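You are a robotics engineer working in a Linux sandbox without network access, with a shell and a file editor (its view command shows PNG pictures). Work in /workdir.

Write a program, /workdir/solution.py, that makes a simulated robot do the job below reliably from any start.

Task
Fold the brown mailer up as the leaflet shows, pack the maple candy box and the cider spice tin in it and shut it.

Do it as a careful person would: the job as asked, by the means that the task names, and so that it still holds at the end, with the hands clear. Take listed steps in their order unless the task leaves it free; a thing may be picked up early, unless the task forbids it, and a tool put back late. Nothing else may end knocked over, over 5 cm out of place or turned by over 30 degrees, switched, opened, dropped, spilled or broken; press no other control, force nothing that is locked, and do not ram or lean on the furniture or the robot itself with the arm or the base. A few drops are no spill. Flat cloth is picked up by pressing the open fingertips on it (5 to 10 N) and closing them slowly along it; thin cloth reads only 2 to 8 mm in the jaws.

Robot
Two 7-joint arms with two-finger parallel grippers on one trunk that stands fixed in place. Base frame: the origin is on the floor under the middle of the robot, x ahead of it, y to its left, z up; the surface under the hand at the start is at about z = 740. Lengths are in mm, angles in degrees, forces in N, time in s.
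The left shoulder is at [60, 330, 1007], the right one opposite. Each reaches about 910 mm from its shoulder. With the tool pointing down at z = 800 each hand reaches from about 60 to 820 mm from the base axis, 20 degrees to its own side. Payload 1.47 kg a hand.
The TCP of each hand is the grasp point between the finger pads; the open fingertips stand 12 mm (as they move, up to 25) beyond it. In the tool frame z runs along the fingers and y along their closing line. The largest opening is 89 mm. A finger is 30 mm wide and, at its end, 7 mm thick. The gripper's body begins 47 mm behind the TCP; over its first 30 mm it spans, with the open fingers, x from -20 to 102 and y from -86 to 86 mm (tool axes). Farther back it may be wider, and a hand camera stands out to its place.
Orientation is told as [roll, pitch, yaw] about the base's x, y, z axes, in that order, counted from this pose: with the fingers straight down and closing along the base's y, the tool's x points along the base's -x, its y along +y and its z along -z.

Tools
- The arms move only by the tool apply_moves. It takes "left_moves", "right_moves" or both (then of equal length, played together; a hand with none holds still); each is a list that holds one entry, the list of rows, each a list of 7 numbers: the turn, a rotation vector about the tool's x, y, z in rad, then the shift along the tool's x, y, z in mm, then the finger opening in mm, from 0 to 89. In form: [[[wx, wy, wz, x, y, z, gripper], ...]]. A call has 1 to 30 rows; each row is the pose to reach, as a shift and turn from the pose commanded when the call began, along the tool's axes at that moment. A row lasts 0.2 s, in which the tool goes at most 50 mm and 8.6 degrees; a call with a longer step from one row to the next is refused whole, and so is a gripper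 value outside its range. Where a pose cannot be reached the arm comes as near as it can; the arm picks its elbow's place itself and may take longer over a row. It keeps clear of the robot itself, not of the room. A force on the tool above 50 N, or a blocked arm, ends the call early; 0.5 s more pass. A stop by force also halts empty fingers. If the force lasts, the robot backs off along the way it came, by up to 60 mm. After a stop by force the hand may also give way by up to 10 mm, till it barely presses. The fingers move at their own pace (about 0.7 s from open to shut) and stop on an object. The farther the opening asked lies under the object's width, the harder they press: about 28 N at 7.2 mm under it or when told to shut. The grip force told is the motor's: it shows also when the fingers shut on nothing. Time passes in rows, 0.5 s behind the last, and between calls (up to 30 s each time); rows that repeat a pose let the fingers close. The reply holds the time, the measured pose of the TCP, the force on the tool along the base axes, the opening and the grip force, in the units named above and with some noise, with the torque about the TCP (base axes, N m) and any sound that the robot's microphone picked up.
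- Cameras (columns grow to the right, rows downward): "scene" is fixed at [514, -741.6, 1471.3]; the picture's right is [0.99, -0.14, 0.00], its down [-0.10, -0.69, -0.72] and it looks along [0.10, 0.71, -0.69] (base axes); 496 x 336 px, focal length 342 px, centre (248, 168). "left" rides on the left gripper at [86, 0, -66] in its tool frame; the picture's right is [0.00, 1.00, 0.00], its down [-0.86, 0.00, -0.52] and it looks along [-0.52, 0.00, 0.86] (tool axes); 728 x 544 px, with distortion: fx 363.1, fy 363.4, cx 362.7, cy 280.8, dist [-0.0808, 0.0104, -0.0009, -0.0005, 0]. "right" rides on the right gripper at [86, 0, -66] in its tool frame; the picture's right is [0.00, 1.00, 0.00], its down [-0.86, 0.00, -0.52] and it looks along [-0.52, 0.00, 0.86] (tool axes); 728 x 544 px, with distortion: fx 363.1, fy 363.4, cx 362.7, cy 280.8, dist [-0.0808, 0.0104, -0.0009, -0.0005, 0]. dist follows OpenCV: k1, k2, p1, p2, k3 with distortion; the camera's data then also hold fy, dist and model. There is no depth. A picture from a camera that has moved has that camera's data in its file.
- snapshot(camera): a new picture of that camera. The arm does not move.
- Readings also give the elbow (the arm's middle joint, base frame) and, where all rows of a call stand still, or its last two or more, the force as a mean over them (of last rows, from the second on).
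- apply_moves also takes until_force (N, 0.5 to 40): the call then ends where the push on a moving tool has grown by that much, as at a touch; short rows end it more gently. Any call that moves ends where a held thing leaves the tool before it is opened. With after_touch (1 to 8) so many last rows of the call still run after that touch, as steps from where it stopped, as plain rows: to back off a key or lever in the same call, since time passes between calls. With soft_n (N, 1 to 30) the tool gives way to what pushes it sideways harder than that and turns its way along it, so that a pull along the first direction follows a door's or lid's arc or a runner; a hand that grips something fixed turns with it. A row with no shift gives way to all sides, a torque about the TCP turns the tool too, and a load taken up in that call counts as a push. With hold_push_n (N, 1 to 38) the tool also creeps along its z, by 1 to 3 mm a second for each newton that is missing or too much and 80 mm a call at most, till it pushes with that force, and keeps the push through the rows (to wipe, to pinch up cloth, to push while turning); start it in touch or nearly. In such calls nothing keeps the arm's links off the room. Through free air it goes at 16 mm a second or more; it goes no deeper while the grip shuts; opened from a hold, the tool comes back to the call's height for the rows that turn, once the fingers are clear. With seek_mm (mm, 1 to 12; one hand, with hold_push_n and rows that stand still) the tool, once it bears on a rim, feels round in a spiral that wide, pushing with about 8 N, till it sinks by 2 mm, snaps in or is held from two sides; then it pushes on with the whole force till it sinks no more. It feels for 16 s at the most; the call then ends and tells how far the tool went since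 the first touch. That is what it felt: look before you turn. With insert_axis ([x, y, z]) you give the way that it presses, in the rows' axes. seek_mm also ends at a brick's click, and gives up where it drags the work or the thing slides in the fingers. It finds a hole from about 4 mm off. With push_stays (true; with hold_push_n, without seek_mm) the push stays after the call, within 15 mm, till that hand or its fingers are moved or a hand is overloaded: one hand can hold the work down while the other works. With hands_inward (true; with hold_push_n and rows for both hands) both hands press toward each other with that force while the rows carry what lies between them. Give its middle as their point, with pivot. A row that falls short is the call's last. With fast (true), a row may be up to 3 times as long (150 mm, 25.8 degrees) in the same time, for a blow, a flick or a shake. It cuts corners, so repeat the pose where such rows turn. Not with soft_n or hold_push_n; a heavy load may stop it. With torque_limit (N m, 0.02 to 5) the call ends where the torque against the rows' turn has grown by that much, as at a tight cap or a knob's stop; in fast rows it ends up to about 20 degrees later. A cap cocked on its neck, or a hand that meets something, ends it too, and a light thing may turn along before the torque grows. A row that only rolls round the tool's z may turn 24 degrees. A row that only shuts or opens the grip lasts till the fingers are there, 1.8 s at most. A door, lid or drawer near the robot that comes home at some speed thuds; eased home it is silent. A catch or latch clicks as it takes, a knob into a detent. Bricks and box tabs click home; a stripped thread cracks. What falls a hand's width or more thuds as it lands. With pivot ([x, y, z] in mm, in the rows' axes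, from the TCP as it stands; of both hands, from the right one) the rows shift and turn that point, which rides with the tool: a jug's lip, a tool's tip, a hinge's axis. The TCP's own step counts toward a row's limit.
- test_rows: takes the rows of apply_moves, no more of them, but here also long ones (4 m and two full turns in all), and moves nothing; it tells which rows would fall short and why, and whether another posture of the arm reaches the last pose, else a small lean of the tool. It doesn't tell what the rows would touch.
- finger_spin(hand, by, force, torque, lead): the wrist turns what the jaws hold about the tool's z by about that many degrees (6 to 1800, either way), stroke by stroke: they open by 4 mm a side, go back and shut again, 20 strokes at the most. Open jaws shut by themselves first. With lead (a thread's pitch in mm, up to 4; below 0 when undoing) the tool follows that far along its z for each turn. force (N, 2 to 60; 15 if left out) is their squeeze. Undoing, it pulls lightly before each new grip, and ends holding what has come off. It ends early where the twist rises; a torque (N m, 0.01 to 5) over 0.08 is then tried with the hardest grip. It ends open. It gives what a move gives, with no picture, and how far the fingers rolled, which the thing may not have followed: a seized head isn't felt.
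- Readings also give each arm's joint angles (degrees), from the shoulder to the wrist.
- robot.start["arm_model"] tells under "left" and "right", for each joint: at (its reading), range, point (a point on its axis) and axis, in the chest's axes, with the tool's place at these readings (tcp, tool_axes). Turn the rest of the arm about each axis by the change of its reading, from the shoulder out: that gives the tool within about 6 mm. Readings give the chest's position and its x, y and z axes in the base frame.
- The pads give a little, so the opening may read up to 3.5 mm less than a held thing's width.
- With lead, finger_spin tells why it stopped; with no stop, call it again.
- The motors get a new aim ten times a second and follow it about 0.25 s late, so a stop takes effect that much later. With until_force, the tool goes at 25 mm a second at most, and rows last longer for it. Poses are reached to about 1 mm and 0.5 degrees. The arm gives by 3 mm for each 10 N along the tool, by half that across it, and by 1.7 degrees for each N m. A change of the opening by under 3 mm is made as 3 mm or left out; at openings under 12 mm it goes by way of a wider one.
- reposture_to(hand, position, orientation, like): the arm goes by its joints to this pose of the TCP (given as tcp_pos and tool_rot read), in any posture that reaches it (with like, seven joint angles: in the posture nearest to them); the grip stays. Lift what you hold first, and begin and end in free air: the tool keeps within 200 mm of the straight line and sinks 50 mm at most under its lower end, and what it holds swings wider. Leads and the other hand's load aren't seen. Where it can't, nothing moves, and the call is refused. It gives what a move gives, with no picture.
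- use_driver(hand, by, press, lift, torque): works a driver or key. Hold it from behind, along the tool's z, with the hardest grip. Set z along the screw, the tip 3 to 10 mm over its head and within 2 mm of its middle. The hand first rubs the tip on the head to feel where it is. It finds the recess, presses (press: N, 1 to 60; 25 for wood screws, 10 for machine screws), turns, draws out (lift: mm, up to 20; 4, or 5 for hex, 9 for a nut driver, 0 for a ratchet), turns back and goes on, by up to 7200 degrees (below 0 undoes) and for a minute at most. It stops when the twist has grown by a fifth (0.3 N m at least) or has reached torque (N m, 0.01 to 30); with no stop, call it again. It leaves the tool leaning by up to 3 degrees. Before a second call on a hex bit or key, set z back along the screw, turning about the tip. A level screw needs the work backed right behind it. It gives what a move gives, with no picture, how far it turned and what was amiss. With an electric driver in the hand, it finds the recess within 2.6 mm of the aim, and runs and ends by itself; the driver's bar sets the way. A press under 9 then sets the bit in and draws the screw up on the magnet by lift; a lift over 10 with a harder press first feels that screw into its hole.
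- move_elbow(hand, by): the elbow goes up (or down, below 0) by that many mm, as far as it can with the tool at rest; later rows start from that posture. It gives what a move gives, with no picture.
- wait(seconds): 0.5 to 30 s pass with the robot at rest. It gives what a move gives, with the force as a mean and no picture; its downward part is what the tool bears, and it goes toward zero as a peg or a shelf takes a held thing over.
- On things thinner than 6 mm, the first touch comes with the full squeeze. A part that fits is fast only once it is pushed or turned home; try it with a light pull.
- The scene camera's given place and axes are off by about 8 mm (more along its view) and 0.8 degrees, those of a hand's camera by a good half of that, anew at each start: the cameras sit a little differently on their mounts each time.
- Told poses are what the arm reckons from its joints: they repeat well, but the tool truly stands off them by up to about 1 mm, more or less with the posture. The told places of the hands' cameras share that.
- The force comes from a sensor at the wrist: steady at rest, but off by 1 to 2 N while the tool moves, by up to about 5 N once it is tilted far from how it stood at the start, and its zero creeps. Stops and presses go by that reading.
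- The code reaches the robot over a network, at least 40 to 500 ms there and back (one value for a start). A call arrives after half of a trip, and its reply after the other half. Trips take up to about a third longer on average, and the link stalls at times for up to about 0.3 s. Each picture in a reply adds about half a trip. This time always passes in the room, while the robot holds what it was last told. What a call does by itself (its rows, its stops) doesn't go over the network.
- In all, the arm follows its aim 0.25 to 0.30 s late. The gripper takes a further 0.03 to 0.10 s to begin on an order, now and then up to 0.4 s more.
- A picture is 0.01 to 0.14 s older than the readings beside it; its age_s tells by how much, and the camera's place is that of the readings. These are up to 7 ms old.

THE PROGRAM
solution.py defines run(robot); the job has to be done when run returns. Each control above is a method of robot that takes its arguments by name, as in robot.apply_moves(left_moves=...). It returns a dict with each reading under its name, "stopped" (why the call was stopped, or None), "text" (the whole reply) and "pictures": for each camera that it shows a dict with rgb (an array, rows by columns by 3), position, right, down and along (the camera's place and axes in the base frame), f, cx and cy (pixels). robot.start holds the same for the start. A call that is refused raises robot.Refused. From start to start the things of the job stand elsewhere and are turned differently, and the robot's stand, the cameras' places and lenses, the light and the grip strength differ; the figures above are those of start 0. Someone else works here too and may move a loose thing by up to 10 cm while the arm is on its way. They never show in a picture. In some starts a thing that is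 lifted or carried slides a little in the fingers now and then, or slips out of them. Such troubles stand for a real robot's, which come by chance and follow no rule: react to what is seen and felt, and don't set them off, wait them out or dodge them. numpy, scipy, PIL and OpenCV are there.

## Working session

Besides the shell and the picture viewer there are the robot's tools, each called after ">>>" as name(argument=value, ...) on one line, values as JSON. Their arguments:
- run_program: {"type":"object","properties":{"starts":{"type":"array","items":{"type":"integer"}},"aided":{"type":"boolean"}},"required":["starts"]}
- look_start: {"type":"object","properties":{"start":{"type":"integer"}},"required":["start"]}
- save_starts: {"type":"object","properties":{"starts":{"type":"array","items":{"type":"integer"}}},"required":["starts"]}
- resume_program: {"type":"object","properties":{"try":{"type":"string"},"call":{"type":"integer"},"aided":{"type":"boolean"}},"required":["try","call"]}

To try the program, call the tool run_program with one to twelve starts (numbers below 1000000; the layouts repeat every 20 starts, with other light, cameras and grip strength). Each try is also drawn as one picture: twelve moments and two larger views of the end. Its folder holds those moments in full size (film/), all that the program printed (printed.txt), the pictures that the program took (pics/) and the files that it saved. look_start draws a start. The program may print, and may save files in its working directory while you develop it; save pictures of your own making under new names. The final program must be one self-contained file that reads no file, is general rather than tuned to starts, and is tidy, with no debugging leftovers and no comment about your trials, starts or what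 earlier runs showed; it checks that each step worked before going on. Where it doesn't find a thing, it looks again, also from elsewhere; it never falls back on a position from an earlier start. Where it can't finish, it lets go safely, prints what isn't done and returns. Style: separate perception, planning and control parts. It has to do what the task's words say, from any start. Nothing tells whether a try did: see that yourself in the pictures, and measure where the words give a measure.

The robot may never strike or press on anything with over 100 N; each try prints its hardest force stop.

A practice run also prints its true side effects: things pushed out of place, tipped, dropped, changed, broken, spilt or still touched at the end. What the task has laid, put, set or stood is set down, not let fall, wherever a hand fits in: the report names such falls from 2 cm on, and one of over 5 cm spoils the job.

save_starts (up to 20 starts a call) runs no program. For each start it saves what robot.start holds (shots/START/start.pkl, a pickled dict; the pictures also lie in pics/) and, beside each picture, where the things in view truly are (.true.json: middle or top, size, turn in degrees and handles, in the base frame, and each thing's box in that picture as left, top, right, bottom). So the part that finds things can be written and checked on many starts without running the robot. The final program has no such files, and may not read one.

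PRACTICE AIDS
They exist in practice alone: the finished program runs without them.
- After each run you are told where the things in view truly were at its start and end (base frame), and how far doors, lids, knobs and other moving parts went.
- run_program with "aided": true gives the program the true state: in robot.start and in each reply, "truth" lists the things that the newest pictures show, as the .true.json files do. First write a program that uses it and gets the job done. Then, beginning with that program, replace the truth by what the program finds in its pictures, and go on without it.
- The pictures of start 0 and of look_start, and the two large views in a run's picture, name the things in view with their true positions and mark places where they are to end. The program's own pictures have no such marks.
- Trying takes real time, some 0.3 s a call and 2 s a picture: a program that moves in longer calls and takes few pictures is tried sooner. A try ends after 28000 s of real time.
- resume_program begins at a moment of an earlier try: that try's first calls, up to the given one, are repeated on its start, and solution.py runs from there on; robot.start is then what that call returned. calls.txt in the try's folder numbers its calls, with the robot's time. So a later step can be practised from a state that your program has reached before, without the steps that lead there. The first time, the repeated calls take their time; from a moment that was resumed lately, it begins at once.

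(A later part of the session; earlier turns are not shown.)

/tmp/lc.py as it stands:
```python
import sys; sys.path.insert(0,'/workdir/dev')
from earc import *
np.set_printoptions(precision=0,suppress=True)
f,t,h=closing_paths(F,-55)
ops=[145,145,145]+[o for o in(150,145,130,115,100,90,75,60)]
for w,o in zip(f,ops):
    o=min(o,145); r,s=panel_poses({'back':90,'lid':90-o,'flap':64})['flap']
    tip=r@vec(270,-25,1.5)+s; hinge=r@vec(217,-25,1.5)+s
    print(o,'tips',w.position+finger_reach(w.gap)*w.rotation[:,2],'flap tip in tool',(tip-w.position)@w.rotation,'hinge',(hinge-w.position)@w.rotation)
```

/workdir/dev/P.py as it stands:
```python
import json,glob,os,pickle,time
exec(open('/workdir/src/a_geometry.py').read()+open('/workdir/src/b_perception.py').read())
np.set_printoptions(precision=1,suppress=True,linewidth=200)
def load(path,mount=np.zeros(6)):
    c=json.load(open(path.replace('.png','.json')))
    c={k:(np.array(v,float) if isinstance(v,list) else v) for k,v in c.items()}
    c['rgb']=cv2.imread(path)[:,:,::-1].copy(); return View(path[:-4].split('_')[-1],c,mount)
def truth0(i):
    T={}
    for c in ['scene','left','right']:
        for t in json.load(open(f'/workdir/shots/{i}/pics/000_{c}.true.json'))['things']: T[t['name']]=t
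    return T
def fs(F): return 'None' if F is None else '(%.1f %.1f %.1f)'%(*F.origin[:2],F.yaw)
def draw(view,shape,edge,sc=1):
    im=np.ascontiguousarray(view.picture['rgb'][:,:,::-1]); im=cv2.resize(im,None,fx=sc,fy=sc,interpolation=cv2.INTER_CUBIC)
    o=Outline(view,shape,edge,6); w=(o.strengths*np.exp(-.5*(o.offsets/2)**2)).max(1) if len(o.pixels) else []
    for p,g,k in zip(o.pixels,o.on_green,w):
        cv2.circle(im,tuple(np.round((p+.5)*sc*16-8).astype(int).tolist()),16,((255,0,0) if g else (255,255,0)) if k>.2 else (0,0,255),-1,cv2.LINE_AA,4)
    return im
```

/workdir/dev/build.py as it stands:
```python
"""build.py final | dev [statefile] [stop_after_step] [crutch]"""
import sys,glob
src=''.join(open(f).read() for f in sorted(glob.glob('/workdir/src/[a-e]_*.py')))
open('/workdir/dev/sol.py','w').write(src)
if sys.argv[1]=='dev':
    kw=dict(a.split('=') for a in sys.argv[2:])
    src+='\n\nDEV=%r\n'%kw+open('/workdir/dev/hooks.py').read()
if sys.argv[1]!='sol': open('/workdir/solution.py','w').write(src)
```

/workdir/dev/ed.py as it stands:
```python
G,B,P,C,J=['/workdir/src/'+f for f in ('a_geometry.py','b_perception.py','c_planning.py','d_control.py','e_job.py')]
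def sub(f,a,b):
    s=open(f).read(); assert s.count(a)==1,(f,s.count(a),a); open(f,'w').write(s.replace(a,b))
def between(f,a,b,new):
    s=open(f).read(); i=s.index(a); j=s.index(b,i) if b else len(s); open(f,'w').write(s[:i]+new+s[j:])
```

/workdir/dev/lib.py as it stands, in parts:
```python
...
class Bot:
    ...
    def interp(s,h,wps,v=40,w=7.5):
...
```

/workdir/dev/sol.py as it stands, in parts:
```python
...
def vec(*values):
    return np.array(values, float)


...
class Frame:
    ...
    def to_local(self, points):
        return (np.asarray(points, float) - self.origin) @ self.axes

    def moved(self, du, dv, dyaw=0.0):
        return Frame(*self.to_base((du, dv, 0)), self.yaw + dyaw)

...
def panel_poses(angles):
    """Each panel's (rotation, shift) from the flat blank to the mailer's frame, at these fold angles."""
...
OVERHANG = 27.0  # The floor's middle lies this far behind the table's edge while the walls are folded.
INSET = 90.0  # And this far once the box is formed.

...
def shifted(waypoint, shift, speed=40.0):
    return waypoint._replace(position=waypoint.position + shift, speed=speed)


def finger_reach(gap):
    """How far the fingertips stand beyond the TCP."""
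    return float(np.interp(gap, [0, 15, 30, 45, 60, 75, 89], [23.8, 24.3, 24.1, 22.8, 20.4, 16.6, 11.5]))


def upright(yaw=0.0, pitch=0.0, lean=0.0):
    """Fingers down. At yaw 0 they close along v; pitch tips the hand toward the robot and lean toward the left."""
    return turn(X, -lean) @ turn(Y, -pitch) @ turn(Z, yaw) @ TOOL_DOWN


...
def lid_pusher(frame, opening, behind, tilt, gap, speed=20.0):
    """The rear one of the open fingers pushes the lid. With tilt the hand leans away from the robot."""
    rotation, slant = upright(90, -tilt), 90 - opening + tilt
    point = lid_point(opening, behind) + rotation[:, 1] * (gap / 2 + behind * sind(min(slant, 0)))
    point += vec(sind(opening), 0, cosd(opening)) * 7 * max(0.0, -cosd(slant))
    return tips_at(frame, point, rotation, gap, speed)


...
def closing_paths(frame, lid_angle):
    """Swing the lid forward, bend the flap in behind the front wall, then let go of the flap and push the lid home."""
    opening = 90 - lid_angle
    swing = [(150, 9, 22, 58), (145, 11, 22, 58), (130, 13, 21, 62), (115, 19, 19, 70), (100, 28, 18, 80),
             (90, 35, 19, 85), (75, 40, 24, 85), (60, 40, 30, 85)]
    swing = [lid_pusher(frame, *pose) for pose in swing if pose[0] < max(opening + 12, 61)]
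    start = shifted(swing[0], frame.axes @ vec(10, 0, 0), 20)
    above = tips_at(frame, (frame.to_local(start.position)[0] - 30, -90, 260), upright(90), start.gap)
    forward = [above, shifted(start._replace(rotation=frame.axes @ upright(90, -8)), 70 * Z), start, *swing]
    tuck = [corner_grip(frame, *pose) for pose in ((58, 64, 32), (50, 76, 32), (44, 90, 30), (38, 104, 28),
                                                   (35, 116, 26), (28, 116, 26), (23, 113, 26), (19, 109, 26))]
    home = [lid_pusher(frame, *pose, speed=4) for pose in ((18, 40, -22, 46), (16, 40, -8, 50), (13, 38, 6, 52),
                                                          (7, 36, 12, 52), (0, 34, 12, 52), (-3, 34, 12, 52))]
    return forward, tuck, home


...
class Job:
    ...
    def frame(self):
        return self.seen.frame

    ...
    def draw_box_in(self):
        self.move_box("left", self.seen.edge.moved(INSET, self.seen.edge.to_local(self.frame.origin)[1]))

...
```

```bash
cd /workdir/dev; cat > /tmp/e1.py <<'E'
import sys; sys.path.insert(0,'/workdir/dev')
from ed import *
between(P,"    swing = [(150, 9, 22, 58)","    swing = [lid_pusher","""    swing = [(150, 5, 6, 58), (145, 6, 6, 58), (130, 10, 10, 62), (115, 17, 14, 70), (100, 27, 17, 80),
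             (90, 35, 19, 85), (75, 40, 24, 85), (60, 40, 30, 85)]
""")
sub(P,"""    forward = [above, shifted(start._replace(rotation=frame.axes @ upright(90, -8)), 70 * Z), start, *swing]""","""    forward = [above, shifted(start, 75 * Z), start, *swing]""")
sub(P,"INSET = 90.0  # And this far once the box is formed.","BOX_PLACE = (80.0, -20.0)  # Where the formed box is packed and shut, in the frame of the table's edge.")
sub(J,"""self.seen.edge.moved(INSET, self.seen.edge.to_local(self.frame.origin)[1]))""","self.seen.edge.moved(*BOX_PLACE))")
E
python3 /tmp/e1.py; python3 dry.py 0,1,2 | grep -v "fold \|lock "; python3 /tmp/lc.py
```

```text
start 0 goal [467. -10.] t=528 calls=258 pics=62
   draw the box onto the tabl: lid -1 #135 left pad-1 bw90 tip[49. 85. 70.]
   draw the box onto the tabl: left wing -1 #135 left pad1 bw90 tip[49. 85. 70.]
   bend the lid's left wing: swing 16 #150 left left wing
   bend the lid's right wing: swing 16 #168 right right wing
start 1 goal [467. -10.] t=533 calls=259 pics=62
   draw the box onto the tabl: lid -1 #135 left pad-1 bw90 tip[49. 85. 70.]
   draw the box onto the tabl: left wing -1 #135 left pad1 bw90 tip[49. 85. 70.]
   bend the lid's left wing: swing 16 #150 left left wing
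   bend the lid's right wing: swing 16 #168 right right wing
start 2 goal [417. -10.] t=527 calls=258 pics=62
   draw the box onto the tabl: lid -1 #135 left pad-1 bw90 tip[49. 85. 70.]
   draw the box onto the tabl: left wing -1 #135 left pad1 bw90 tip[49. 85. 70.]
   bend the lid's left wing: swing 17 #150 left left wing
   bend the lid's right wing: swing 17 #168 right right wing
145 tips [ 98. -90. 260.] flap tip in tool [-65. -33. 108.] hinge [-65. -41. 161.]
145 tips [126. -25. 186.] flap tip in tool [ 0. -7. 34.] hinge [  0. -20.  85.]
145 tips [126. -25. 111.] flap tip in tool [  0.   1. -41.] hinge [  0. -13.  11.]
145 tips [116. -25. 111.] flap tip in tool [  0.  -9. -42.] hinge [  0. -22.   9.]
145 tips [111. -25. 118.] flap tip in tool [  0. -14. -36.] hinge [  0. -28.  16.]
130 tips [ 90. -25. 136.] flap tip in tool [  0.  -0. -33.] hinge [  0. -30.  10.]
115 tips [ 61. -25. 146.] flap tip in tool [  0.   9. -31.] hinge [ -0. -34.   1.]
100 tips [ 31. -25. 148.] flap tip in tool [  0.  15. -29.] hinge [ -0. -35. -12.]
90 tips [ 15. -25. 143.] flap tip in tool [  0.  23. -26.] hinge [  0. -30. -20.]
75 tips [  0. -25. 140.] flap tip in tool [ 0. 35. -5.] hinge [  0. -16. -17.]
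60 tips [-14. -25. 138.] flap tip in tool [ 0. 37. 24.] hinge [ 0. -7. -6.]
```

```bash
cd /workdir/dev; cat > /tmp/e1.py <<'E'
import sys; sys.path.insert(0,'/workdir/dev')
from ed import *
between(P,"    opening = 90 - lid_angle\n    swing","    above = tips_at","""    openings = (60, 75, 90, 100, 115, 130, 145)
    behind_tilt_gap = ((40, 40, 35, 27, 17, 9, 4), (30, 24, 19, 17, 14, 10, 6), (85, 85, 85, 80, 70, 62, 58))
    swing = [lid_pusher(frame, opening, *(np.interp(opening, openings, values) for values in behind_tilt_gap))
             for opening in np.linspace(max(90 - lid_angle, 60), 60, 8)]
    start = shifted(swing[0], frame.axes @ vec(14, 0, 0), 20)
""")
E
python3 /tmp/e1.py; python3 dry.py 0 | grep -v "fold \|lock "; cat > /tmp/lc.py <<'E'
import sys; sys.path.insert(0,'/workdir/dev')
from earc import *
np.set_printoptions(precision=0,suppress=True)
for lid in (-55,-40):
  f,t,h=closing_paths(F,lid)
  ops=[90-lid]*3+list(np.linspace(90-lid,60,8))
  for w,o in zip(f,ops):
    r,s=panel_poses({'back':90,'lid':90-o,'flap':64})['flap']
    tip=r@vec(270,-25,1.5)+s; hinge=r@vec(217,-25,1.5)+s
    print(round(o),'tips',w.position+finger_reach(w.gap)*w.rotation[:,2],'flap tip in tool',(tip-w.position)@w.rotation,'hinge',(hinge-w.position)@w.rotation,round(w.gap))
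E
python3 /tmp/lc.py; python3 build.py dev crutch=1 quiet=1
```

```text
start 0 goal [467. -10.] t=529 calls=258 pics=62
   draw the box onto the tabl: lid -1 #135 left pad-1 bw90 tip[49. 85. 70.]
   draw the box onto the tabl: left wing -1 #135 left pad1 bw90 tip[49. 85. 70.]
   bend the lid's left wing: swing 16 #150 left left wing
   bend the lid's right wing: swing 16 #168 right right wing
145 tips [ 97. -90. 260.] flap tip in tool [-65. -34. 108.] hinge [-65. -42. 161.] 58
145 tips [125. -25. 194.] flap tip in tool [ 0. -8. 42.] hinge [  0. -22.  93.] 58
145 tips [125. -25. 119.] flap tip in tool [  0.  -0. -33.] hinge [  0. -14.  18.] 58
145 tips [111. -25. 119.] flap tip in tool [  0. -14. -34.] hinge [  0. -28.  17.] 58
133 tips [ 95. -25. 134.] flap tip in tool [  0.  -3. -33.] hinge [  0. -29.  13.] 61
121 tips [ 73. -25. 143.] flap tip in tool [  0.   6. -32.] hinge [ -0. -32.   5.] 67
109 tips [ 47. -25. 148.] flap tip in tool [  0.  11. -30.] hinge [ -0. -36.  -5.] 74
96 tips [ 25. -25. 146.] flap tip in tool [  0.  18. -28.] hinge [ -0. -34. -15.] 82
84 tips [  9. -25. 143.] flap tip in tool [  0.  28. -19.] hinge [  0. -25. -19.] 85
72 tips [ -3. -25. 140.] flap tip in tool [ 0. 37.  0.] hinge [  0. -14. -15.] 85
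60 tips [-14. -25. 138.] flap tip in tool [ 0. 37. 24.] hinge [ 0. -7. -6.] 85
130 tips [ 78. -90. 260.] flap tip in tool [-65. -22.  91.] hinge [-65. -43. 140.] 62
130 tips [104. -25. 212.] flap tip in tool [ 0.  1. 44.] hinge [  0. -29.  88.] 62
130 tips [104. -25. 137.] flap tip in tool [  0.  14. -30.] hinge [  0. -16.  14.] 62
130 tips [ 90. -25. 137.] flap tip in tool [  0.  -0. -33.] hinge [  0. -30.  11.] 62
120 tips [ 71. -25. 144.] flap tip in tool [  0.   6. -32.] hinge [ -0. -32.   4.] 67
110 tips [ 50. -25. 148.] flap tip in tool [  0.  10. -31.] hinge [ -0. -35.  -3.] 73
100 tips [ 31. -25. 148.] flap tip in tool [  0.  15. -29.] hinge [ -0. -35. -12.] 80
90 tips [ 15. -25. 143.] flap tip in tool [  0.  23. -26.] hinge [  0. -30. -20.] 85
80 tips [  5. -25. 142.] flap tip in tool [  0.  32. -13.] hinge [  0. -21. -19.] 85
70 tips [ -5. -25. 140.] flap tip in tool [ 0. 37.  4.] hinge [  0. -13. -14.] 85
60 tips [-14. -25. 138.] flap tip in tool [ 0. 37. 24.] hinge [ 0. -7. -6.] 85
```

>>> run_program(starts=[3,1,4,5], aided=true)

```text
start 3: the program ran to its end; ended at 639 s after 303 calls; force stops 0; side effects: none; picture: runs/040_start3/film.png
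truly, at the start (base frame, mm): brown mailer middle [528.0, -148.0, 741.0], turned -96.0 degrees; maple candy box middle [554.0, 262.0, 748.0], turned -92.0 degrees; brown mailer inside top [532.0, -148.0, 743.0], turned -96.0 degrees; cider spice tin middle [552.0, -414.0, 748.0], turned -131.0 degrees; brown mailer right front ear middle [434.0, -257.0, 741.0], turned to -0.0 degrees (shut 90.0, open 0.0); brown mailer right outer wall middle [515.0, -275.0, 741.0], turned to -0.0 degrees (shut 90.0, open 0.0); brown mailer right wall top middle [512.0, -308.0, 741.0], turned to 0.0 degrees (shut 90.0, open 0.0); brown mailer right inner wall middle [508.0, -340.0, 741.0], turned to 0.0 degrees (shut 90.0, open 0.0); brown mailer right back ear middle [598.0, -274.0, 741.0], turned to 0.0 degrees (shut 90.0, open 0.0); brown mailer front wall middle [445.0, -139.0, 741.0], turned to 0.0 degrees (shut 90.0, open 0.0); brown mailer back wall middle [611.0, -156.0, 741.0], turned to -0.0 degrees (shut 90.0, open 0.0); brown mailer right lid wing middle [682.0, -273.0, 741.0], turned to 0.0 degrees (shut 90.0, open 0.0); brown mailer left front ear middle [459.0, -21.0, 741.0], turned to -0.0 degrees (shut 90.0, open 0.0); brown mailer lid middle [693.0, -164.0, 741.0], turned to -0.0 degrees (shut 90.0, open 0.0); brown mailer left outer wall middle [541.0, -20.0, 741.0], turned to -0.0 degrees (shut 90.0, open 0.0); brown mailer left inner wall middle [548.0, 45.0, 741.0], turned to 0.0 degrees (shut 90.0, open 0.0)
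truly, at the end (base frame, mm): brown mailer middle [469.0, -21.0, 741.0], turned -91.0 degrees; brown mailer left wall top middle [470.0, 74.0, 801.0], turned to 88.3 degrees (shut 90.0, open 0.0); brown mailer right wall top middle [467.0, -117.0, 800.0], turned to 91.0 degrees (shut 90.0, open 0.0); brown mailer left lid wing middle [470.0, 63.0, 778.0], turned to 97.7 degrees (shut 90.0, open 0.0); brown mailer right lid wing middle [468.0, -106.0, 778.0], turned to 97.1 degrees (shut 90.0, open 0.0); brown mailer left outer wall middle [470.0, 77.0, 771.0], turned to 89.5 degrees (shut 90.0, open 0.0); brown mailer right outer wall middle [467.0, -120.0, 771.0], turned to 89.5 degrees (shut 90.0, open 0.0); brown mailer left inner wall middle [470.0, 70.0, 772.0], turned to 91.0 degrees (shut 90.0, open 0.0); brown mailer left front ear middle [439.0, 74.0, 770.0], turned to 89.5 degrees (shut 90.0, open 0.0); brown mailer right inner wall middle [467.0, -113.0, 771.0], turned to 88.3 degrees (shut 90.0, open 0.0); brown mailer right front ear middle [437.0, -116.0, 770.0], turned to 89.5 degrees (shut 90.0, open 0.0); brown mailer lid middle [469.0, -21.0, 799.0], turned to 90.5 degrees (shut 90.0, open 0.0); brown mailer tuck flap middle [417.0, -21.0, 771.0], turned to 89.1 degrees (shut 90.0, open 0.0); brown mailer front wall middle [414.0, -21.0, 771.0], turned to 89.2 degrees (shut 90.0, open 0.0); brown mailer back wall middle [522.0, -22.0, 771.0], turned to 91.1 degrees (shut 90.0, open 0.0)
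truly, parts that move: brown mailer right front ear turns from 90 (shut) to 0 (open) degrees: -0 at the start, -0 to 163.4 on the way, 89.5 at the end; brown mailer right outer wall turns from 90 (shut) to 0 (open) degrees: -0 at the start, -0 to 90.5 on the way, 89.5 at the end; brown mailer right wall top turns from 90 (shut) to 0 (open) degrees: 0 at the start, 0 to 98.1 on the way, 91 at the end; brown mailer right inner wall turns from 90 (shut) to 0 (open) degrees: 0 at the start, 0 to 99.6 on the way, 88.3 at the end; brown mailer right back ear turns from 90 (shut) to 0 (open) degrees: 0 at the start, 0 to 151.2 on the way, 89.5 at the end; brown mailer front wall turns from 90 (shut) to 0 (open) degrees: 0 at the start, -1 to 131.4 on the way, 89.2 at the end; brown mailer back wall turns from 90 (shut) to 0 (open) degrees: -0 at the start, -0.3 to 130.1 on the way, 91.1 at the end; brown mailer right lid wing turns from 90 (shut) to 0 (open) degrees: 0 at the start, -1.5 to 163.2 on the way, 97.1 at the end
  cal True [ 527.  -147.5   -6.3] [-1.2  0.1 -0.4] edge [392.    0.   -0.4]
  38 MOVED brown [-1.  0.  7.] to [420.0, -13.0, 749.0]
  227 fit q0.84 ev346 ALT [470.4 -24.2  -1. ] e[-0.4 -2.6 -0.7] TF65 LID-41/-56 CRUTCH
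END 303 638.7

start 1: the program ran to its end; ended at 711 s after 290 calls; force stops 0; side effects: none; picture: runs/040_start1/film.png
truly, at the start (base frame, mm): brown mailer middle [609.0, 87.0, 741.0], turned -105.0 degrees; maple candy box middle [596.0, 456.0, 748.0], turned -149.0 degrees; brown mailer inside top [612.0, 86.0, 743.0], turned -105.0 degrees; cider spice tin middle [608.0, -227.0, 748.0], turned 48.0 degrees; brown mailer right inner wall middle [557.0, -99.0, 741.0], turned to 0.0 degrees (shut 90.0, open 0.0); brown mailer right wall top middle [566.0, -68.0, 741.0], turned to 0.0 degrees (shut 90.0, open 0.0); brown mailer right front ear middle [498.0, -5.0, 741.0], turned to -0.0 degrees (shut 90.0, open 0.0); brown mailer right outer wall middle [575.0, -36.0, 741.0], turned to -0.0 degrees (shut 90.0, open 0.0); brown mailer right back ear middle [656.0, -49.0, 741.0], turned to 0.0 degrees (shut 90.0, open 0.0); brown mailer left front ear middle [561.0, 224.0, 741.0], turned to -0.0 degrees (shut 90.0, open 0.0); brown mailer front wall middle [528.0, 110.0, 741.0], turned to 0.0 degrees (shut 90.0, open 0.0); brown mailer back wall middle [689.0, 65.0, 741.0], turned to -0.0 degrees (shut 90.0, open 0.0); brown mailer right lid wing middle [740.0, -62.0, 741.0], turned to 0.0 degrees (shut 90.0, open 0.0); brown mailer left outer wall middle [643.0, 211.0, 741.0], turned to -0.0 degrees (shut 90.0, open 0.0); brown mailer left wall top middle [651.0, 242.0, 741.0], turned to 0.0 degrees (shut 90.0, open 0.0); brown mailer left inner wall middle [660.0, 274.0, 741.0], turned to 0.0 degrees (shut 90.0, open 0.0)
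truly, at the end (base frame, mm): brown mailer middle [515.0, -21.0, 741.0], turned -91.0 degrees; brown mailer left wall top middle [518.0, 75.0, 801.0], turned to 87.2 degrees (shut 90.0, open 0.0); brown mailer right wall top middle [513.0, -116.0, 800.0], turned to 90.9 degrees (shut 90.0, open 0.0); brown mailer left lid wing middle [518.0, 64.0, 779.0], turned to 97.4 degrees (shut 90.0, open 0.0); brown mailer right lid wing middle [513.0, -104.0, 779.0], turned to 98.4 degrees (shut 90.0, open 0.0); brown mailer left outer wall middle [518.0, 78.0, 771.0], turned to 89.5 degrees (shut 90.0, open 0.0); brown mailer right outer wall middle [513.0, -119.0, 771.0], turned to 89.5 degrees (shut 90.0, open 0.0); brown mailer left inner wall middle [518.0, 71.0, 772.0], turned to 92.1 degrees (shut 90.0, open 0.0); brown mailer right inner wall middle [513.0, -112.0, 771.0], turned to 88.4 degrees (shut 90.0, open 0.0); brown mailer left front ear middle [487.0, 75.0, 770.0], turned to 89.5 degrees (shut 90.0, open 0.0); brown mailer right front ear middle [482.0, -115.0, 770.0], turned to 89.5 degrees (shut 90.0, open 0.0); brown mailer lid middle [516.0, -21.0, 800.0], turned to 89.2 degrees (shut 90.0, open 0.0); brown mailer tuck flap middle [464.0, -19.0, 774.0], turned to 90.4 degrees (shut 90.0, open 0.0); brown mailer front wall middle [461.0, -19.0, 771.0], turned to 89.2 degrees (shut 90.0, open 0.0); brown mailer back wall middle [569.0, -22.0, 771.0], turned to 91.1 degrees (shut 90.0, open 0.0)
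truly, parts that move: brown mailer right inner wall turns from 90 (shut) to 0 (open) degrees: 0 at the start, 0 to 99 on the way, 88.4 at the end; brown mailer right wall top turns from 90 (shut) to 0 (open) degrees: 0 at the start, 0 to 98.7 on the way, 90.9 at the end; brown mailer right front ear turns from 90 (shut) to 0 (open) degrees: -0 at the start, -0 to 161 on the way, 89.5 at the end; brown mailer right outer wall turns from 90 (shut) to 0 (open) degrees: -0 at the start, -0 to 90.4 on the way, 89.5 at the end; brown mailer right back ear turns from 90 (shut) to 0 (open) degrees: 0 at the start, 0 to 151.3 on the way, 89.5 at the end; brown mailer left front ear turns from 90 (shut) to 0 (open) degrees: -0 at the start, -0.8 to 156.2 on the way, 89.5 at the end; brown mailer front wall turns from 90 (shut) to 0 (open) degrees: 0 at the start, -1 to 131.4 on the way, 89.2 at the end; brown mailer back wall turns from 90 (shut) to 0 (open) degrees: -0 at the start, -0.2 to 129 on the way, 91.1 at the end
  cal True [608.1  87.2 -15.6] [-0.7 -0.2 -0.1] edge [441.2   0.   -0.1]
  24 MOVED brown [-2.  0.  7.] to [470.0, -8.0, 749.0]
END 290 710.8

start 4: the program ran to its end; ended at 772 s after 300 calls; force stops 0; side effects: none; picture: runs/040_start4/film.png
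truly, at the start (base frame, mm): brown mailer middle [568.0, 8.0, 741.0], turned -124.0 degrees; maple candy box middle [605.0, 337.0, 748.0], turned 84.0 degrees; brown mailer inside top [571.0, 5.0, 743.0], turned -124.0 degrees; cider spice tin middle [612.0, -307.0, 748.0], turned 161.0 degrees; brown mailer right inner wall middle [460.0, -153.0, 741.0], turned to 0.0 degrees (shut 90.0, open 0.0); brown mailer right wall top middle [478.0, -126.0, 741.0], turned to 0.0 degrees (shut 90.0, open 0.0); brown mailer right outer wall middle [497.0, -99.0, 741.0], turned to -0.0 degrees (shut 90.0, open 0.0); brown mailer right front ear middle [434.0, -45.0, 741.0], turned to -0.0 degrees (shut 90.0, open 0.0); brown mailer right back ear middle [570.0, -137.0, 741.0], turned to 0.0 degrees (shut 90.0, open 0.0); brown mailer right lid wing middle [645.0, -175.0, 741.0], turned to 0.0 degrees (shut 90.0, open 0.0); brown mailer front wall middle [499.0, 54.0, 741.0], turned to 0.0 degrees (shut 90.0, open 0.0); brown mailer back wall middle [637.0, -39.0, 741.0], turned to -0.0 degrees (shut 90.0, open 0.0); battery charger middle [710.0, 780.0, 890.0], turned 90.0 degrees; brown mailer lid middle [705.0, -85.0, 741.0], turned to -0.0 degrees (shut 90.0, open 0.0)
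truly, at the end (base frame, mm): brown mailer middle [515.0, -21.0, 741.0], turned -91.0 degrees; brown mailer left wall top middle [517.0, 74.0, 801.0], turned to 85.8 degrees (shut 90.0, open 0.0); brown mailer right wall top middle [513.0, -116.0, 801.0], turned to 90.4 degrees (shut 90.0, open 0.0); brown mailer left lid wing middle [517.0, 63.0, 778.0], turned to 99.2 degrees (shut 90.0, open 0.0); brown mailer right lid wing middle [514.0, -105.0, 778.0], turned to 97.9 degrees (shut 90.0, open 0.0); brown mailer left outer wall middle [518.0, 77.0, 771.0], turned to 89.5 degrees (shut 90.0, open 0.0); brown mailer right outer wall middle [513.0, -120.0, 771.0], turned to 89.5 degrees (shut 90.0, open 0.0); brown mailer left inner wall middle [517.0, 70.0, 772.0], turned to 93.5 degrees (shut 90.0, open 0.0); brown mailer right inner wall middle [513.0, -112.0, 771.0], turned to 88.9 degrees (shut 90.0, open 0.0); brown mailer left front ear middle [487.0, 75.0, 770.0], turned to 89.5 degrees (shut 90.0, open 0.0); brown mailer right front ear middle [483.0, -115.0, 770.0], turned to 89.5 degrees (shut 90.0, open 0.0); brown mailer lid middle [516.0, -21.0, 800.0], turned to 89.7 degrees (shut 90.0, open 0.0); brown mailer tuck flap middle [464.0, -20.0, 773.0], turned to 89.9 degrees (shut 90.0, open 0.0); brown mailer front wall middle [461.0, -20.0, 771.0], turned to 89.2 degrees (shut 90.0, open 0.0); brown mailer back wall middle [569.0, -22.0, 771.0], turned to 91.1 degrees (shut 90.0, open 0.0)
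truly, parts that move: brown mailer right inner wall turns from 90 (shut) to 0 (open) degrees: 0 at the start, 0 to 99.3 on the way, 88.9 at the end; brown mailer right wall top turns from 90 (shut) to 0 (open) degrees: 0 at the start, 0 to 98.3 on the way, 90.4 at the end; brown mailer right outer wall turns from 90 (shut) to 0 (open) degrees: -0 at the start, -0 to 90.5 on the way, 89.5 at the end; brown mailer right front ear turns from 90 (shut) to 0 (open) degrees: -0 at the start, -0.1 to 163.9 on the way, 89.5 at the end; brown mailer right back ear turns from 90 (shut) to 0 (open) degrees: 0 at the start, 0 to 150 on the way, 89.5 at the end; brown mailer right lid wing turns from 90 (shut) to 0 (open) degrees: 0 at the start, -1.5 to 164.1 on the way, 97.9 at the end; brown mailer front wall turns from 90 (shut) to 0 (open) degrees: 0 at the start, -1.1 to 133.7 on the way, 89.2 at the end; brown mailer back wall turns from 90 (shut) to 0 (open) degrees: -0 at the start, -0.4 to 129.3 on the way, 91.1 at the end
  cal True [567.4   7.8 -34.1] [-0.6  0.2 -0. ] edge [441.4   0.   -0.1]
END 300 771.6

start 5: the program ran to its end; ended at 654 s after 305 calls; force stops 0; side effects: none; picture: runs/040_start5/film.png
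truly, at the start (base frame, mm): brown mailer middle [575.0, -37.0, 741.0], turned -79.0 degrees; maple candy box middle [621.0, 294.0, 748.0], turned 175.0 degrees; brown mailer inside top [579.0, -37.0, 743.0], turned -79.0 degrees; cider spice tin middle [617.0, -342.0, 748.0], turned 114.0 degrees; brown mailer right front ear middle [518.0, -170.0, 741.0], turned to -0.0 degrees (shut 90.0, open 0.0); brown mailer right wall top middle [607.0, -195.0, 741.0], turned to 0.0 degrees (shut 90.0, open 0.0); brown mailer right outer wall middle [600.0, -163.0, 741.0], turned to -0.0 degrees (shut 90.0, open 0.0); brown mailer right inner wall middle [613.0, -227.0, 741.0], turned to 0.0 degrees (shut 90.0, open 0.0); brown mailer front wall middle [493.0, -54.0, 741.0], turned to 0.0 degrees (shut 90.0, open 0.0); brown mailer right back ear middle [679.0, -137.0, 741.0], turned to 0.0 degrees (shut 90.0, open 0.0); brown mailer back wall middle [657.0, -21.0, 741.0], turned to -0.0 degrees (shut 90.0, open 0.0); brown mailer left inner wall middle [537.0, 152.0, 741.0], turned to 0.0 degrees (shut 90.0, open 0.0); brown mailer left front ear middle [471.0, 63.0, 741.0], turned to -0.0 degrees (shut 90.0, open 0.0); brown mailer left wall top middle [543.0, 120.0, 741.0], turned to 0.0 degrees (shut 90.0, open 0.0); brown mailer left outer wall middle [550.0, 88.0, 741.0], turned to -0.0 degrees (shut 90.0, open 0.0); brown mailer right lid wing middle [759.0, -111.0, 741.0], turned to 0.0 degrees (shut 90.0, open 0.0)
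truly, at the end (base frame, mm): brown mailer middle [517.0, -21.0, 741.0], turned -91.0 degrees; brown mailer right wall top middle [515.0, -116.0, 801.0], turned to 90.0 degrees (shut 90.0, open 0.0); brown mailer left wall top middle [519.0, 75.0, 801.0], turned to 88.5 degrees (shut 90.0, open 0.0); brown mailer right lid wing middle [516.0, -106.0, 778.0], turned to 95.2 degrees (shut 90.0, open 0.0); brown mailer left lid wing middle [520.0, 64.0, 778.0], turned to 95.2 degrees (shut 90.0, open 0.0); brown mailer right outer wall middle [515.0, -119.0, 771.0], turned to 89.5 degrees (shut 90.0, open 0.0); brown mailer left outer wall middle [519.0, 78.0, 771.0], turned to 89.5 degrees (shut 90.0, open 0.0); brown mailer right inner wall middle [516.0, -112.0, 772.0], turned to 89.3 degrees (shut 90.0, open 0.0); brown mailer left inner wall middle [519.0, 71.0, 772.0], turned to 90.8 degrees (shut 90.0, open 0.0); brown mailer right front ear middle [485.0, -115.0, 770.0], turned to 89.5 degrees (shut 90.0, open 0.0); brown mailer left front ear middle [489.0, 75.0, 770.0], turned to 89.5 degrees (shut 90.0, open 0.0); brown mailer lid middle [518.0, -21.0, 799.0], turned to 90.3 degrees (shut 90.0, open 0.0); brown mailer tuck flap middle [466.0, -20.0, 772.0], turned to 89.3 degrees (shut 90.0, open 0.0); brown mailer front wall middle [463.0, -19.0, 771.0], turned to 89.2 degrees (shut 90.0, open 0.0); brown mailer back wall middle [571.0, -22.0, 771.0], turned to 91.1 degrees (shut 90.0, open 0.0)
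truly, parts that move: brown mailer right front ear turns from 90 (shut) to 0 (open) degrees: -0 at the start, -0.1 to 164.5 on the way, 89.5 at the end; brown mailer right wall top turns from 90 (shut) to 0 (open) degrees: 0 at the start, 0 to 98.4 on the way, 90 at the end; brown mailer right outer wall turns from 90 (shut) to 0 (open) degrees: -0 at the start, -0 to 90.5 on the way, 89.5 at the end; brown mailer right inner wall turns from 90 (shut) to 0 (open) degrees: 0 at the start, 0 to 99.5 on the way, 89.3 at the end; brown mailer front wall turns from 90 (shut) to 0 (open) degrees: 0 at the start, -1 to 131.8 on the way, 89.2 at the end; brown mailer right back ear turns from 90 (shut) to 0 (open) degrees: 0 at the start, 0 to 151.6 on the way, 89.5 at the end; brown mailer back wall turns from 90 (shut) to 0 (open) degrees: -0 at the start, -0.3 to 131 on the way, 91.1 at the end; brown mailer left inner wall turns from 90 (shut) to 0 (open) degrees: 0 at the start, 0 to 99.1 on the way, 90.8 at the end
  cal True [574.  -37.3  11.3] [-1.2  0.1 -0.1] edge [440.6   0.   -0.1]
  235 maple None
END 305 653.9
```

View /workdir/runs/040_start1/film.png

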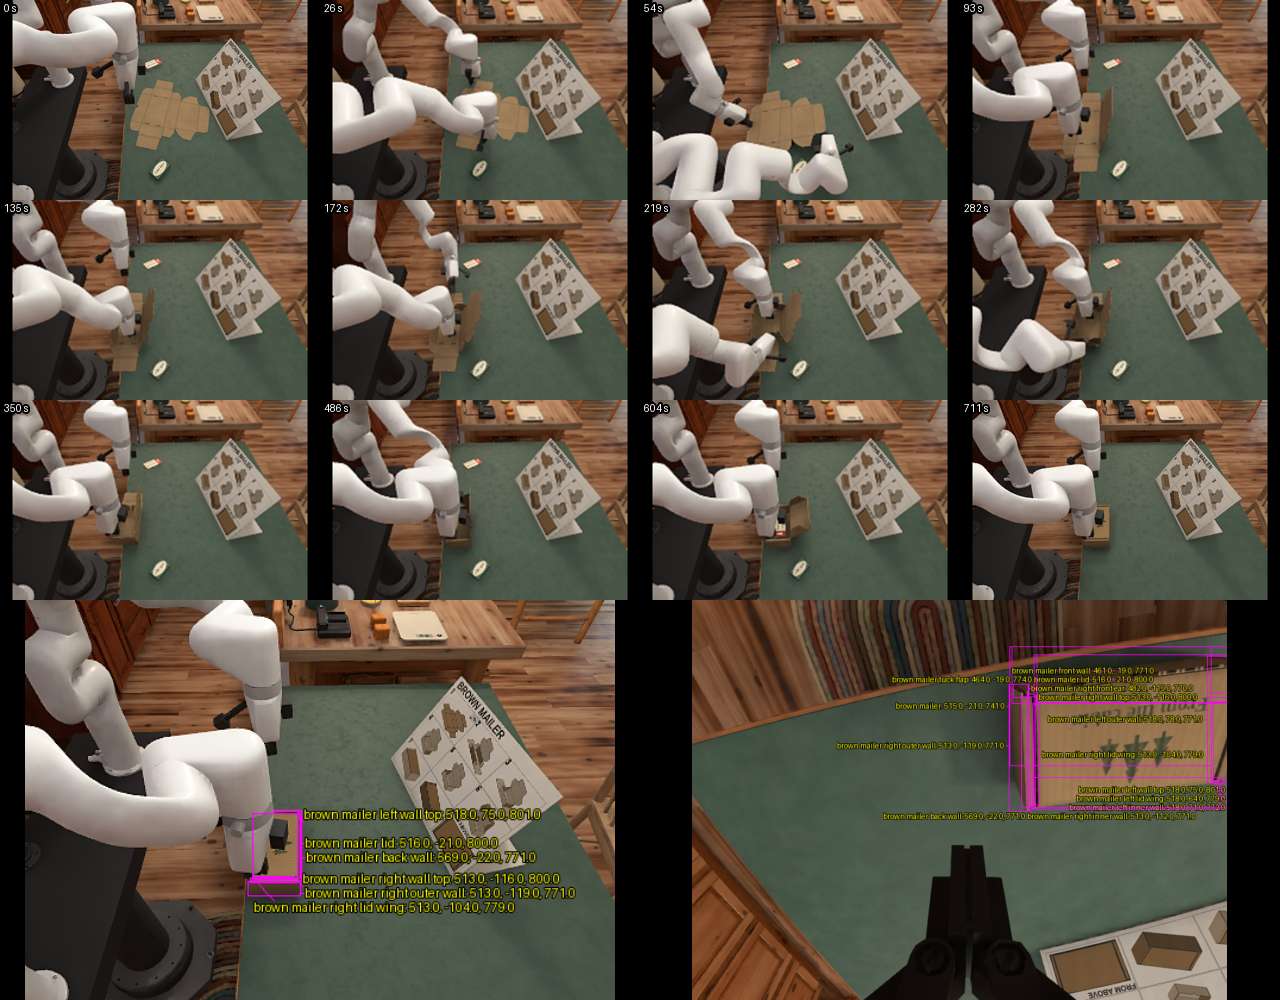

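```bash
cd /workdir; for s in 3 1 4 5; do echo "-- $s"; grep -h "fit q" runs/040_start$s/log.txt | tail -8 | cut -c1-120; done; grep -n "== 14" runs/040_start1/log.txt; awk '/== 14/{f=1} f' runs/040_start1/log.txt | sed 's/ apply//; s/\[ */[/g; s/  */ /g' | cut -c1-200
```

```text
-- 3
  218 fit q0.80 ev294 [470.4 -22.   -0.6] e[-0.4 -0.4 -0.3] RW97
  227 fit q0.84 ev346 ALT [470.4 -24.2  -1. ] e[-0.4 -2.6 -0.7] TF65 LID-41/-56 CRUTCH
  233 fit q0.89 ev684 [468.9 -21.9  -0.8] e[-1.1 -0.9 -0.8]
  252 fit q0.89 ev555 [468.9 -21.9  -0.7] e[-1.1 -0.9 -0.7]
  256 fit q0.89 ev566 [469.  -22.   -0.7] e[-1.  -1.  -0.7]
  275 fit q0.91 ev487 [468.9 -21.8  -0.7] e[-1.1 -0.8 -0.3]
  284 fit q0.87 ev476 [468.7 -21.8  -0.7] e[-1.3 -0.8 -0.2] RW94/97
  301 fit q0.91 ev625 [467.7 -21.2  -1.2] e[-1.   0.1 -0.2] LID91 TF90
-- 1
  204 fit q0.90 ev382 [520.4 -20.6  -0.1] e[ 0.4  0.2 -0.1] RW100
  213 fit q0.87 ev400 [520.4 -20.9  -0.1] e[ 0.4 -0.1 -0.1] LID-52/-56 TF62
  219 fit q0.90 ev710 [518.3 -19.3  -0.1] e[-0.7  0.7 -0.1]
  239 fit q0.88 ev596 [518.4 -19.1  -0.2] e[-0.6  0.9 -0.2]
  243 fit q0.88 ev584 [518.3 -19.1  -0.2] e[-0.7  0.9 -0.2]
  262 fit q0.89 ev534 [518.4 -19.   -0.2] e[-0.6  1.  -0.2]
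  271 fit q0.85 ev410 [518.5 -20.1   0. ] e[-0.5 -0.1  0. ]
  288 fit q0.83 ev594 [514.2 -19.1  -1.5] e[-1.1  1.6 -0.5] TF87 LID89
-- 4
  214 fit q0.88 ev398 [520.4 -22.2  -0.8] e[ 0.2  0.2 -0. ] RW100
  223 fit q0.82 ev346 [519.7 -22.6  -1. ] e[-0.3 -0.2 -0.4] LID-50/-56 TF63
  229 fit q0.87 ev715 [517.8 -20.8  -0.9] e[-0.9  0.5  0.1]
  248 fit q0.88 ev618 [517.7 -20.9  -0.9] e[-1.1  0.5 -0.1]
  252 fit q0.87 ev590 [517.7 -21.   -0.9] e[-0.9  0.4  0.1]
  272 fit q0.87 ev530 [517.7 -20.9  -0.9] e[-1.   0.5 -0.1]
  281 fit q0.83 ev430 [517.9 -21.   -0.9] e[-0.3  0.4 -0.1]
  298 fit q0.85 ev571 [514.6 -19.9  -1.3] e[-0.4  1.1 -0.3] LID91 TF90
-- 5
  213 fit q0.89 ev388 [520.6 -21.7  -0.3] e[-0.4 -0.7 -0.3] RW99/98
  222 fit q0.85 ev403 [520.3 -22.1  -0.4] e[-0.5 -1.1 -0.2] TF66 LID-50/-56
  228 fit q0.86 ev650 [518.5 -20.3  -0.3] e[-1.2 -0.3 -0.3]
  254 fit q0.87 ev577 [518.5 -20.1  -0.4] e[-1.3 -0.1 -0.2]
  258 fit q0.88 ev586 [518.5 -20.   -0.3] e[-1.1 -0.  -0.3]
  277 fit q0.87 ev491 [518.7 -20.   -0.3] e[-1.1 -0.  -0.1]
  286 fit q0.84 ev430 [518.6 -20.1  -0.4] e[-1.2 -0.1 -0.2]
  303 fit q0.89 ev568 [515.9 -19.9  -1.2] e[-1.1  0.8 -0.2] TF90 LID93
261:== 14 shut the lid
== 14 shut the lid
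263 l[-9.6 154.4 200.7] F[0.3 0. 0.1] w0.0 LFE90 LBE90 LO90 LT87 LI92 LW98 RFE90 RBE90 RO90 RT91 RI88 RW98
264 r[-9.8 -153.8 200.5] F[0.3 0.5 0.6] w0.0 LFE90 LBE90 LO90 LT87 LI92 LW98 RFE90 RBE90 RO90 RT91 RI88 RW98
265 repos l[-13.2 153.3 169.7] F[0.3 -0.1 0.3] w0.0 LFE90 LBE90 LO90 LT87 LI92 LW98 RFE90 RBE90 RO90 RT91 RI88 RW98
266 l[-27.5 107.5 100.1] F[0.1 0.1 0.1] w0.0 FW90 BW90 LID-56 LFE90 LBE90 LO90 LT87 LI92 LW98 RO90 RT91 RW98
267 l[-28.2 107. 68.4] F[0.1 0.1 0.1] w0.0 FW90 BW90 LID-56 LFE90 LBE90 LO90 LT87 LI92 LW98 RO90 RT91 RW98
268 l[-28.4 107.3 61.8] F[0.1 -0.1 1.1] w0.0 FW90 BW90 LID-56 LFE90 LBE90 LO90 LT87 LI92 LW98 RO90 RT91 RW98
269 l[-28.3 106.9 60.6] F[2.9 -1. 17.3] w0.0 FW90 BW90 LID-56 LFE90 LBE90 LO90 LT87 LI92 LW98 RO90 RT91 RW98
 271 fit q0.85 ev410 [518.5 -20.1 0. ] e[-0.5 -0.1 0. ]
272 repos r[96.3 -90. 256.8] F[0.5 0.3 0.5] w0.0 FW90 BW90 LID-56 TF64 LFE90 LBE90 LO90 LT87 LI92 LW98 RT91 RW98
273 r[95.9 -90.1 260.4] F[0.4 0.4 0.6] w58.0 FW90 BW90 LID-56 TF64 LFE90 LBE90 LO90 LT87 LI92 LW98 RT91 RW98
274 r[-13.6 -25.2 138.7] F[1.7 0.1 0. ] w85.6 FW90 BW91 LID27 TF64 LFE90 LBE90 LO90 LT87 LI92 LW97 RT91 RW98
275 r[-26.4 -25.2 77.4] F[2.1 0.8 2.5] w50.0 FW90 LID64 TF108 LFE90 LBE90 LO90 LT87 LI92 LW97 RFE90 RT91 RW98
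276 r[-40.4 -24.5 67.9] F[1.8 -0.1 3.8] w50.4 FW89 LID89 TF91 LFE90 LBE90 LO90 LT87 LI92 LW97 RFE90 RT91 RW98
277 wait l[-29.2 108.3 60.5] F[1.5 -1.2 20.7] w0.0 r[-40.9 -24.3 67.4] F[2. 0.2 3.6] w50.4 FW89 LID89 TF90 LFE90 LBE90 LO90 LT87 LI92 LW97 RFE90 RT91 RW98
278 r[-41.5 -25.5 105.5] F[0.7 0.4 0. ] w50.0 FW89 LID89 TF90 LFE90 LBE90 LO90 LT87 LI92 LW97 RFE90 RT91 RW98
279 r[-41.7 -25.2 129.7] F[0.2 0.5 0. ] w50.0 FW89 LID89 TF90 LFE90 LBE90 LO90 LT87 LI92 LW97 RFE90 RT91 RW98
280 repos r[-9.8 -155.5 202.2] F[0.4 0.3 0.2] w50.0 FW89 BW91 LID89 TF90 LFE90 LBE90 LO90 LT87 LI92 LW97 RT91 RW98
281 r[-10.3 -155.4 200.7] F[0.3 0.3 0.3] w0.0 FW89 BW91 LID89 TF90 LFE90 LBE90 LO90 LT87 LI92 LW97 RT91 RW98
282 l[-31.7 110.8 66.7] F[0.3 0.1 -0.1] w0.0 FW89 BW91 LID89 TF90 LFE90 LBE90 LO90 LT87 LI92 LW97 RT91 RW98
283 l[-31.6 110.3 131. ] F[0.1 0. 0. ] w0.0 FW89 BW91 LID89 TF90 LFE90 LBE90 LO90 LT87 LI92 LW97 RT91 RW98
284 repos l[-9.4 154.9 199.9] F[0.4 0.3 0.4] w0.0 LFE90 LBE90 LO90 LT87 LI92 LW97 RFE90 RBE90 RO90 RT91 RI88 RW98
285 repos r[-39.8 -234.7 174.6] F[0.8 0.5 1.4] w0.0 LID89 LFE90 LBE90 LO90 LT87 LI92 LW97 RFE90 RO90 RT91 RI88 RW98
286 r[-39.8 -235.2 85.5] F[0.8 0.4 2. ] w0.0 LFE90 LBE90 LO90 LT87 LI92 LW97 RFE90 RBE90 RO90 RT91 RI88 RW98
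 288 fit q0.83 ev594 [514.2 -19.1 -1.5] e[-1.1 1.6 -0.5] TF87 LID89
289 r[-30.1 -236.7 129.8] F[0.7 0.8 1.6] w0.0 LFE90 LBE90 LO90 LT87 LI92 LW97 RFE90 RBE90 RO90 RT91 RI88 RW98
290 repos r[-10.6 -154.8 199.9] F[-0.1 0.5 0.4] w0.0 LFE90 LBE90 LO90 LT87 LI92 LW97 RFE90 RBE90 RO90 RT91 RI88 RW98
```

```bash
cd /workdir/dev; cat fits.py hyp.py refit.py; python3 fits.py 040_start3 227
```

```text
"""offline access to the logged fits of a run"""
from P import *
def fits(run):
    d=glob.glob(f'/workdir/runs/{run}*')[0]; F=pickle.load(open(d+'/fits.pkl','rb')); idx=[]
    for j in sorted(glob.glob(d+'/pics/*.json')):
        if 'true' in j: continue
        idx.append((j,np.array(json.load(open(j))['position'])))
    k=0
    for f in F:
        f['paths']=[]
        for cam,pos in f['pos']:
            c=[i for i,(j,p) in enumerate(idx) if cam in os.path.basename(j) and np.abs(p-pos).max()<.06]
            c2=[i for i in c if i>=k]; i=(c2 or c[::-1])[0]; k=i+1; f['paths'].append(idx[i][0].replace('.json','.png'))
    return F
def views_of(f): return [load(p,f['mounts'][c]) for p,(c,_) in zip(f['paths'],f['pos'])]
def fr(a): return Frame(a[0],a[1],740,a[2])
if __name__=='__main__':
    import sys
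    F=fits(sys.argv[1]); ims=[]
    for n in sys.argv[2].split(','):
        f=[f for f in F if f['n']==int(n)][0]; sh=Shape(fr(f['true']),{**f['fit'][1],**f['ta']}) if len(sys.argv)>3 and sys.argv[3]=='t' else Shape(fr(f['fit'][0]),f['fit'][1])
        ims.append(np.hstack(([draw(v,sh,fr(f['edge'])) for v in views_of(f)]+[np.zeros((544,728,3),np.uint8)])[:2]))
    im=np.vstack(ims)
    if len(ims)>2: im=cv2.resize(im,None,fx=.75,fy=.75,interpolation=cv2.INTER_AREA)
    cv2.imwrite('/workdir/pics/a.png',im)
"""hyp.py RUNS: margins between folded / not folded hypotheses"""
from fits import *
import sys
from multiprocessing import Pool
ab=lambda n:{'front':'FW','back':'BW','lid':'LID','flap':'TF'}.get(n) or ''.join(w[0] for w in n.split()).upper()
def one(f):
    V=views_of(f); E=fr(f['edge']); r0=fit_mailer(V,Shape(fr(f['guess'][0]),f['guess'][1]),E,f['play']); F=r0.shape.frame; A=r0.shape.angles; o=''
    for n in f['play']:
        if f['play'][n]>6 and A[n]>30:
            o+=f" {ab(n)}{A[n]:.0f}/{f['ta'].get(n,np.nan):.0f}"
            for k in (.5,0):
                r=fit_mailer(V,Shape(fr(f['guess'][0]),{**f['guess'][1],n:f['guess'][1][n]*k}),E,f['play'])
                if abs(r.shape.angles[n]-A[n])>8: o+=f' {r.evidence-r0.evidence:+.0f}'
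    return f"{f['n']}{o}" if o else ''
if __name__=='__main__':
  with Pool(8) as p:
    for run in sys.argv[1].split(','): print(run,' | '.join(x for x in p.map(one,[f for f in fits(run) if any(v>6 for v in f['play'].values())]) if x))
from fits import *
import sys
ab=lambda n:{'front':'FW','back':'BW','lid':'LID','flap':'TF'}.get(n) or ''.join(w[0] for w in n.split()).upper()
for run in sys.argv[1].split(','):
  for f in fits(run):
    if len(sys.argv)>2 and str(f['n']) not in sys.argv[2].split(','): continue
    t0=time.time(); r=fit_mailer(views_of(f),Shape(fr(f['guess'][0]),f['guess'][1]),fr(f['edge']),f['play'],f['slack']); F=r.shape.frame
    e=vec(*F.origin[:2],F.yaw)-(f['true'] if f['true'] is not None else f['fit'][0])
    print(run,f['n'],'q%.2f'%r.quality,e,*[f"{ab(n)}{r.shape.angles[n]:.0f}/{f['ta'].get(n,np.nan):.0f}" for n in f['play'] if f['play'][n]>6 or abs(r.shape.angles[n]-f['ta'].get(n,r.shape.angles[n]))>2.5])
```

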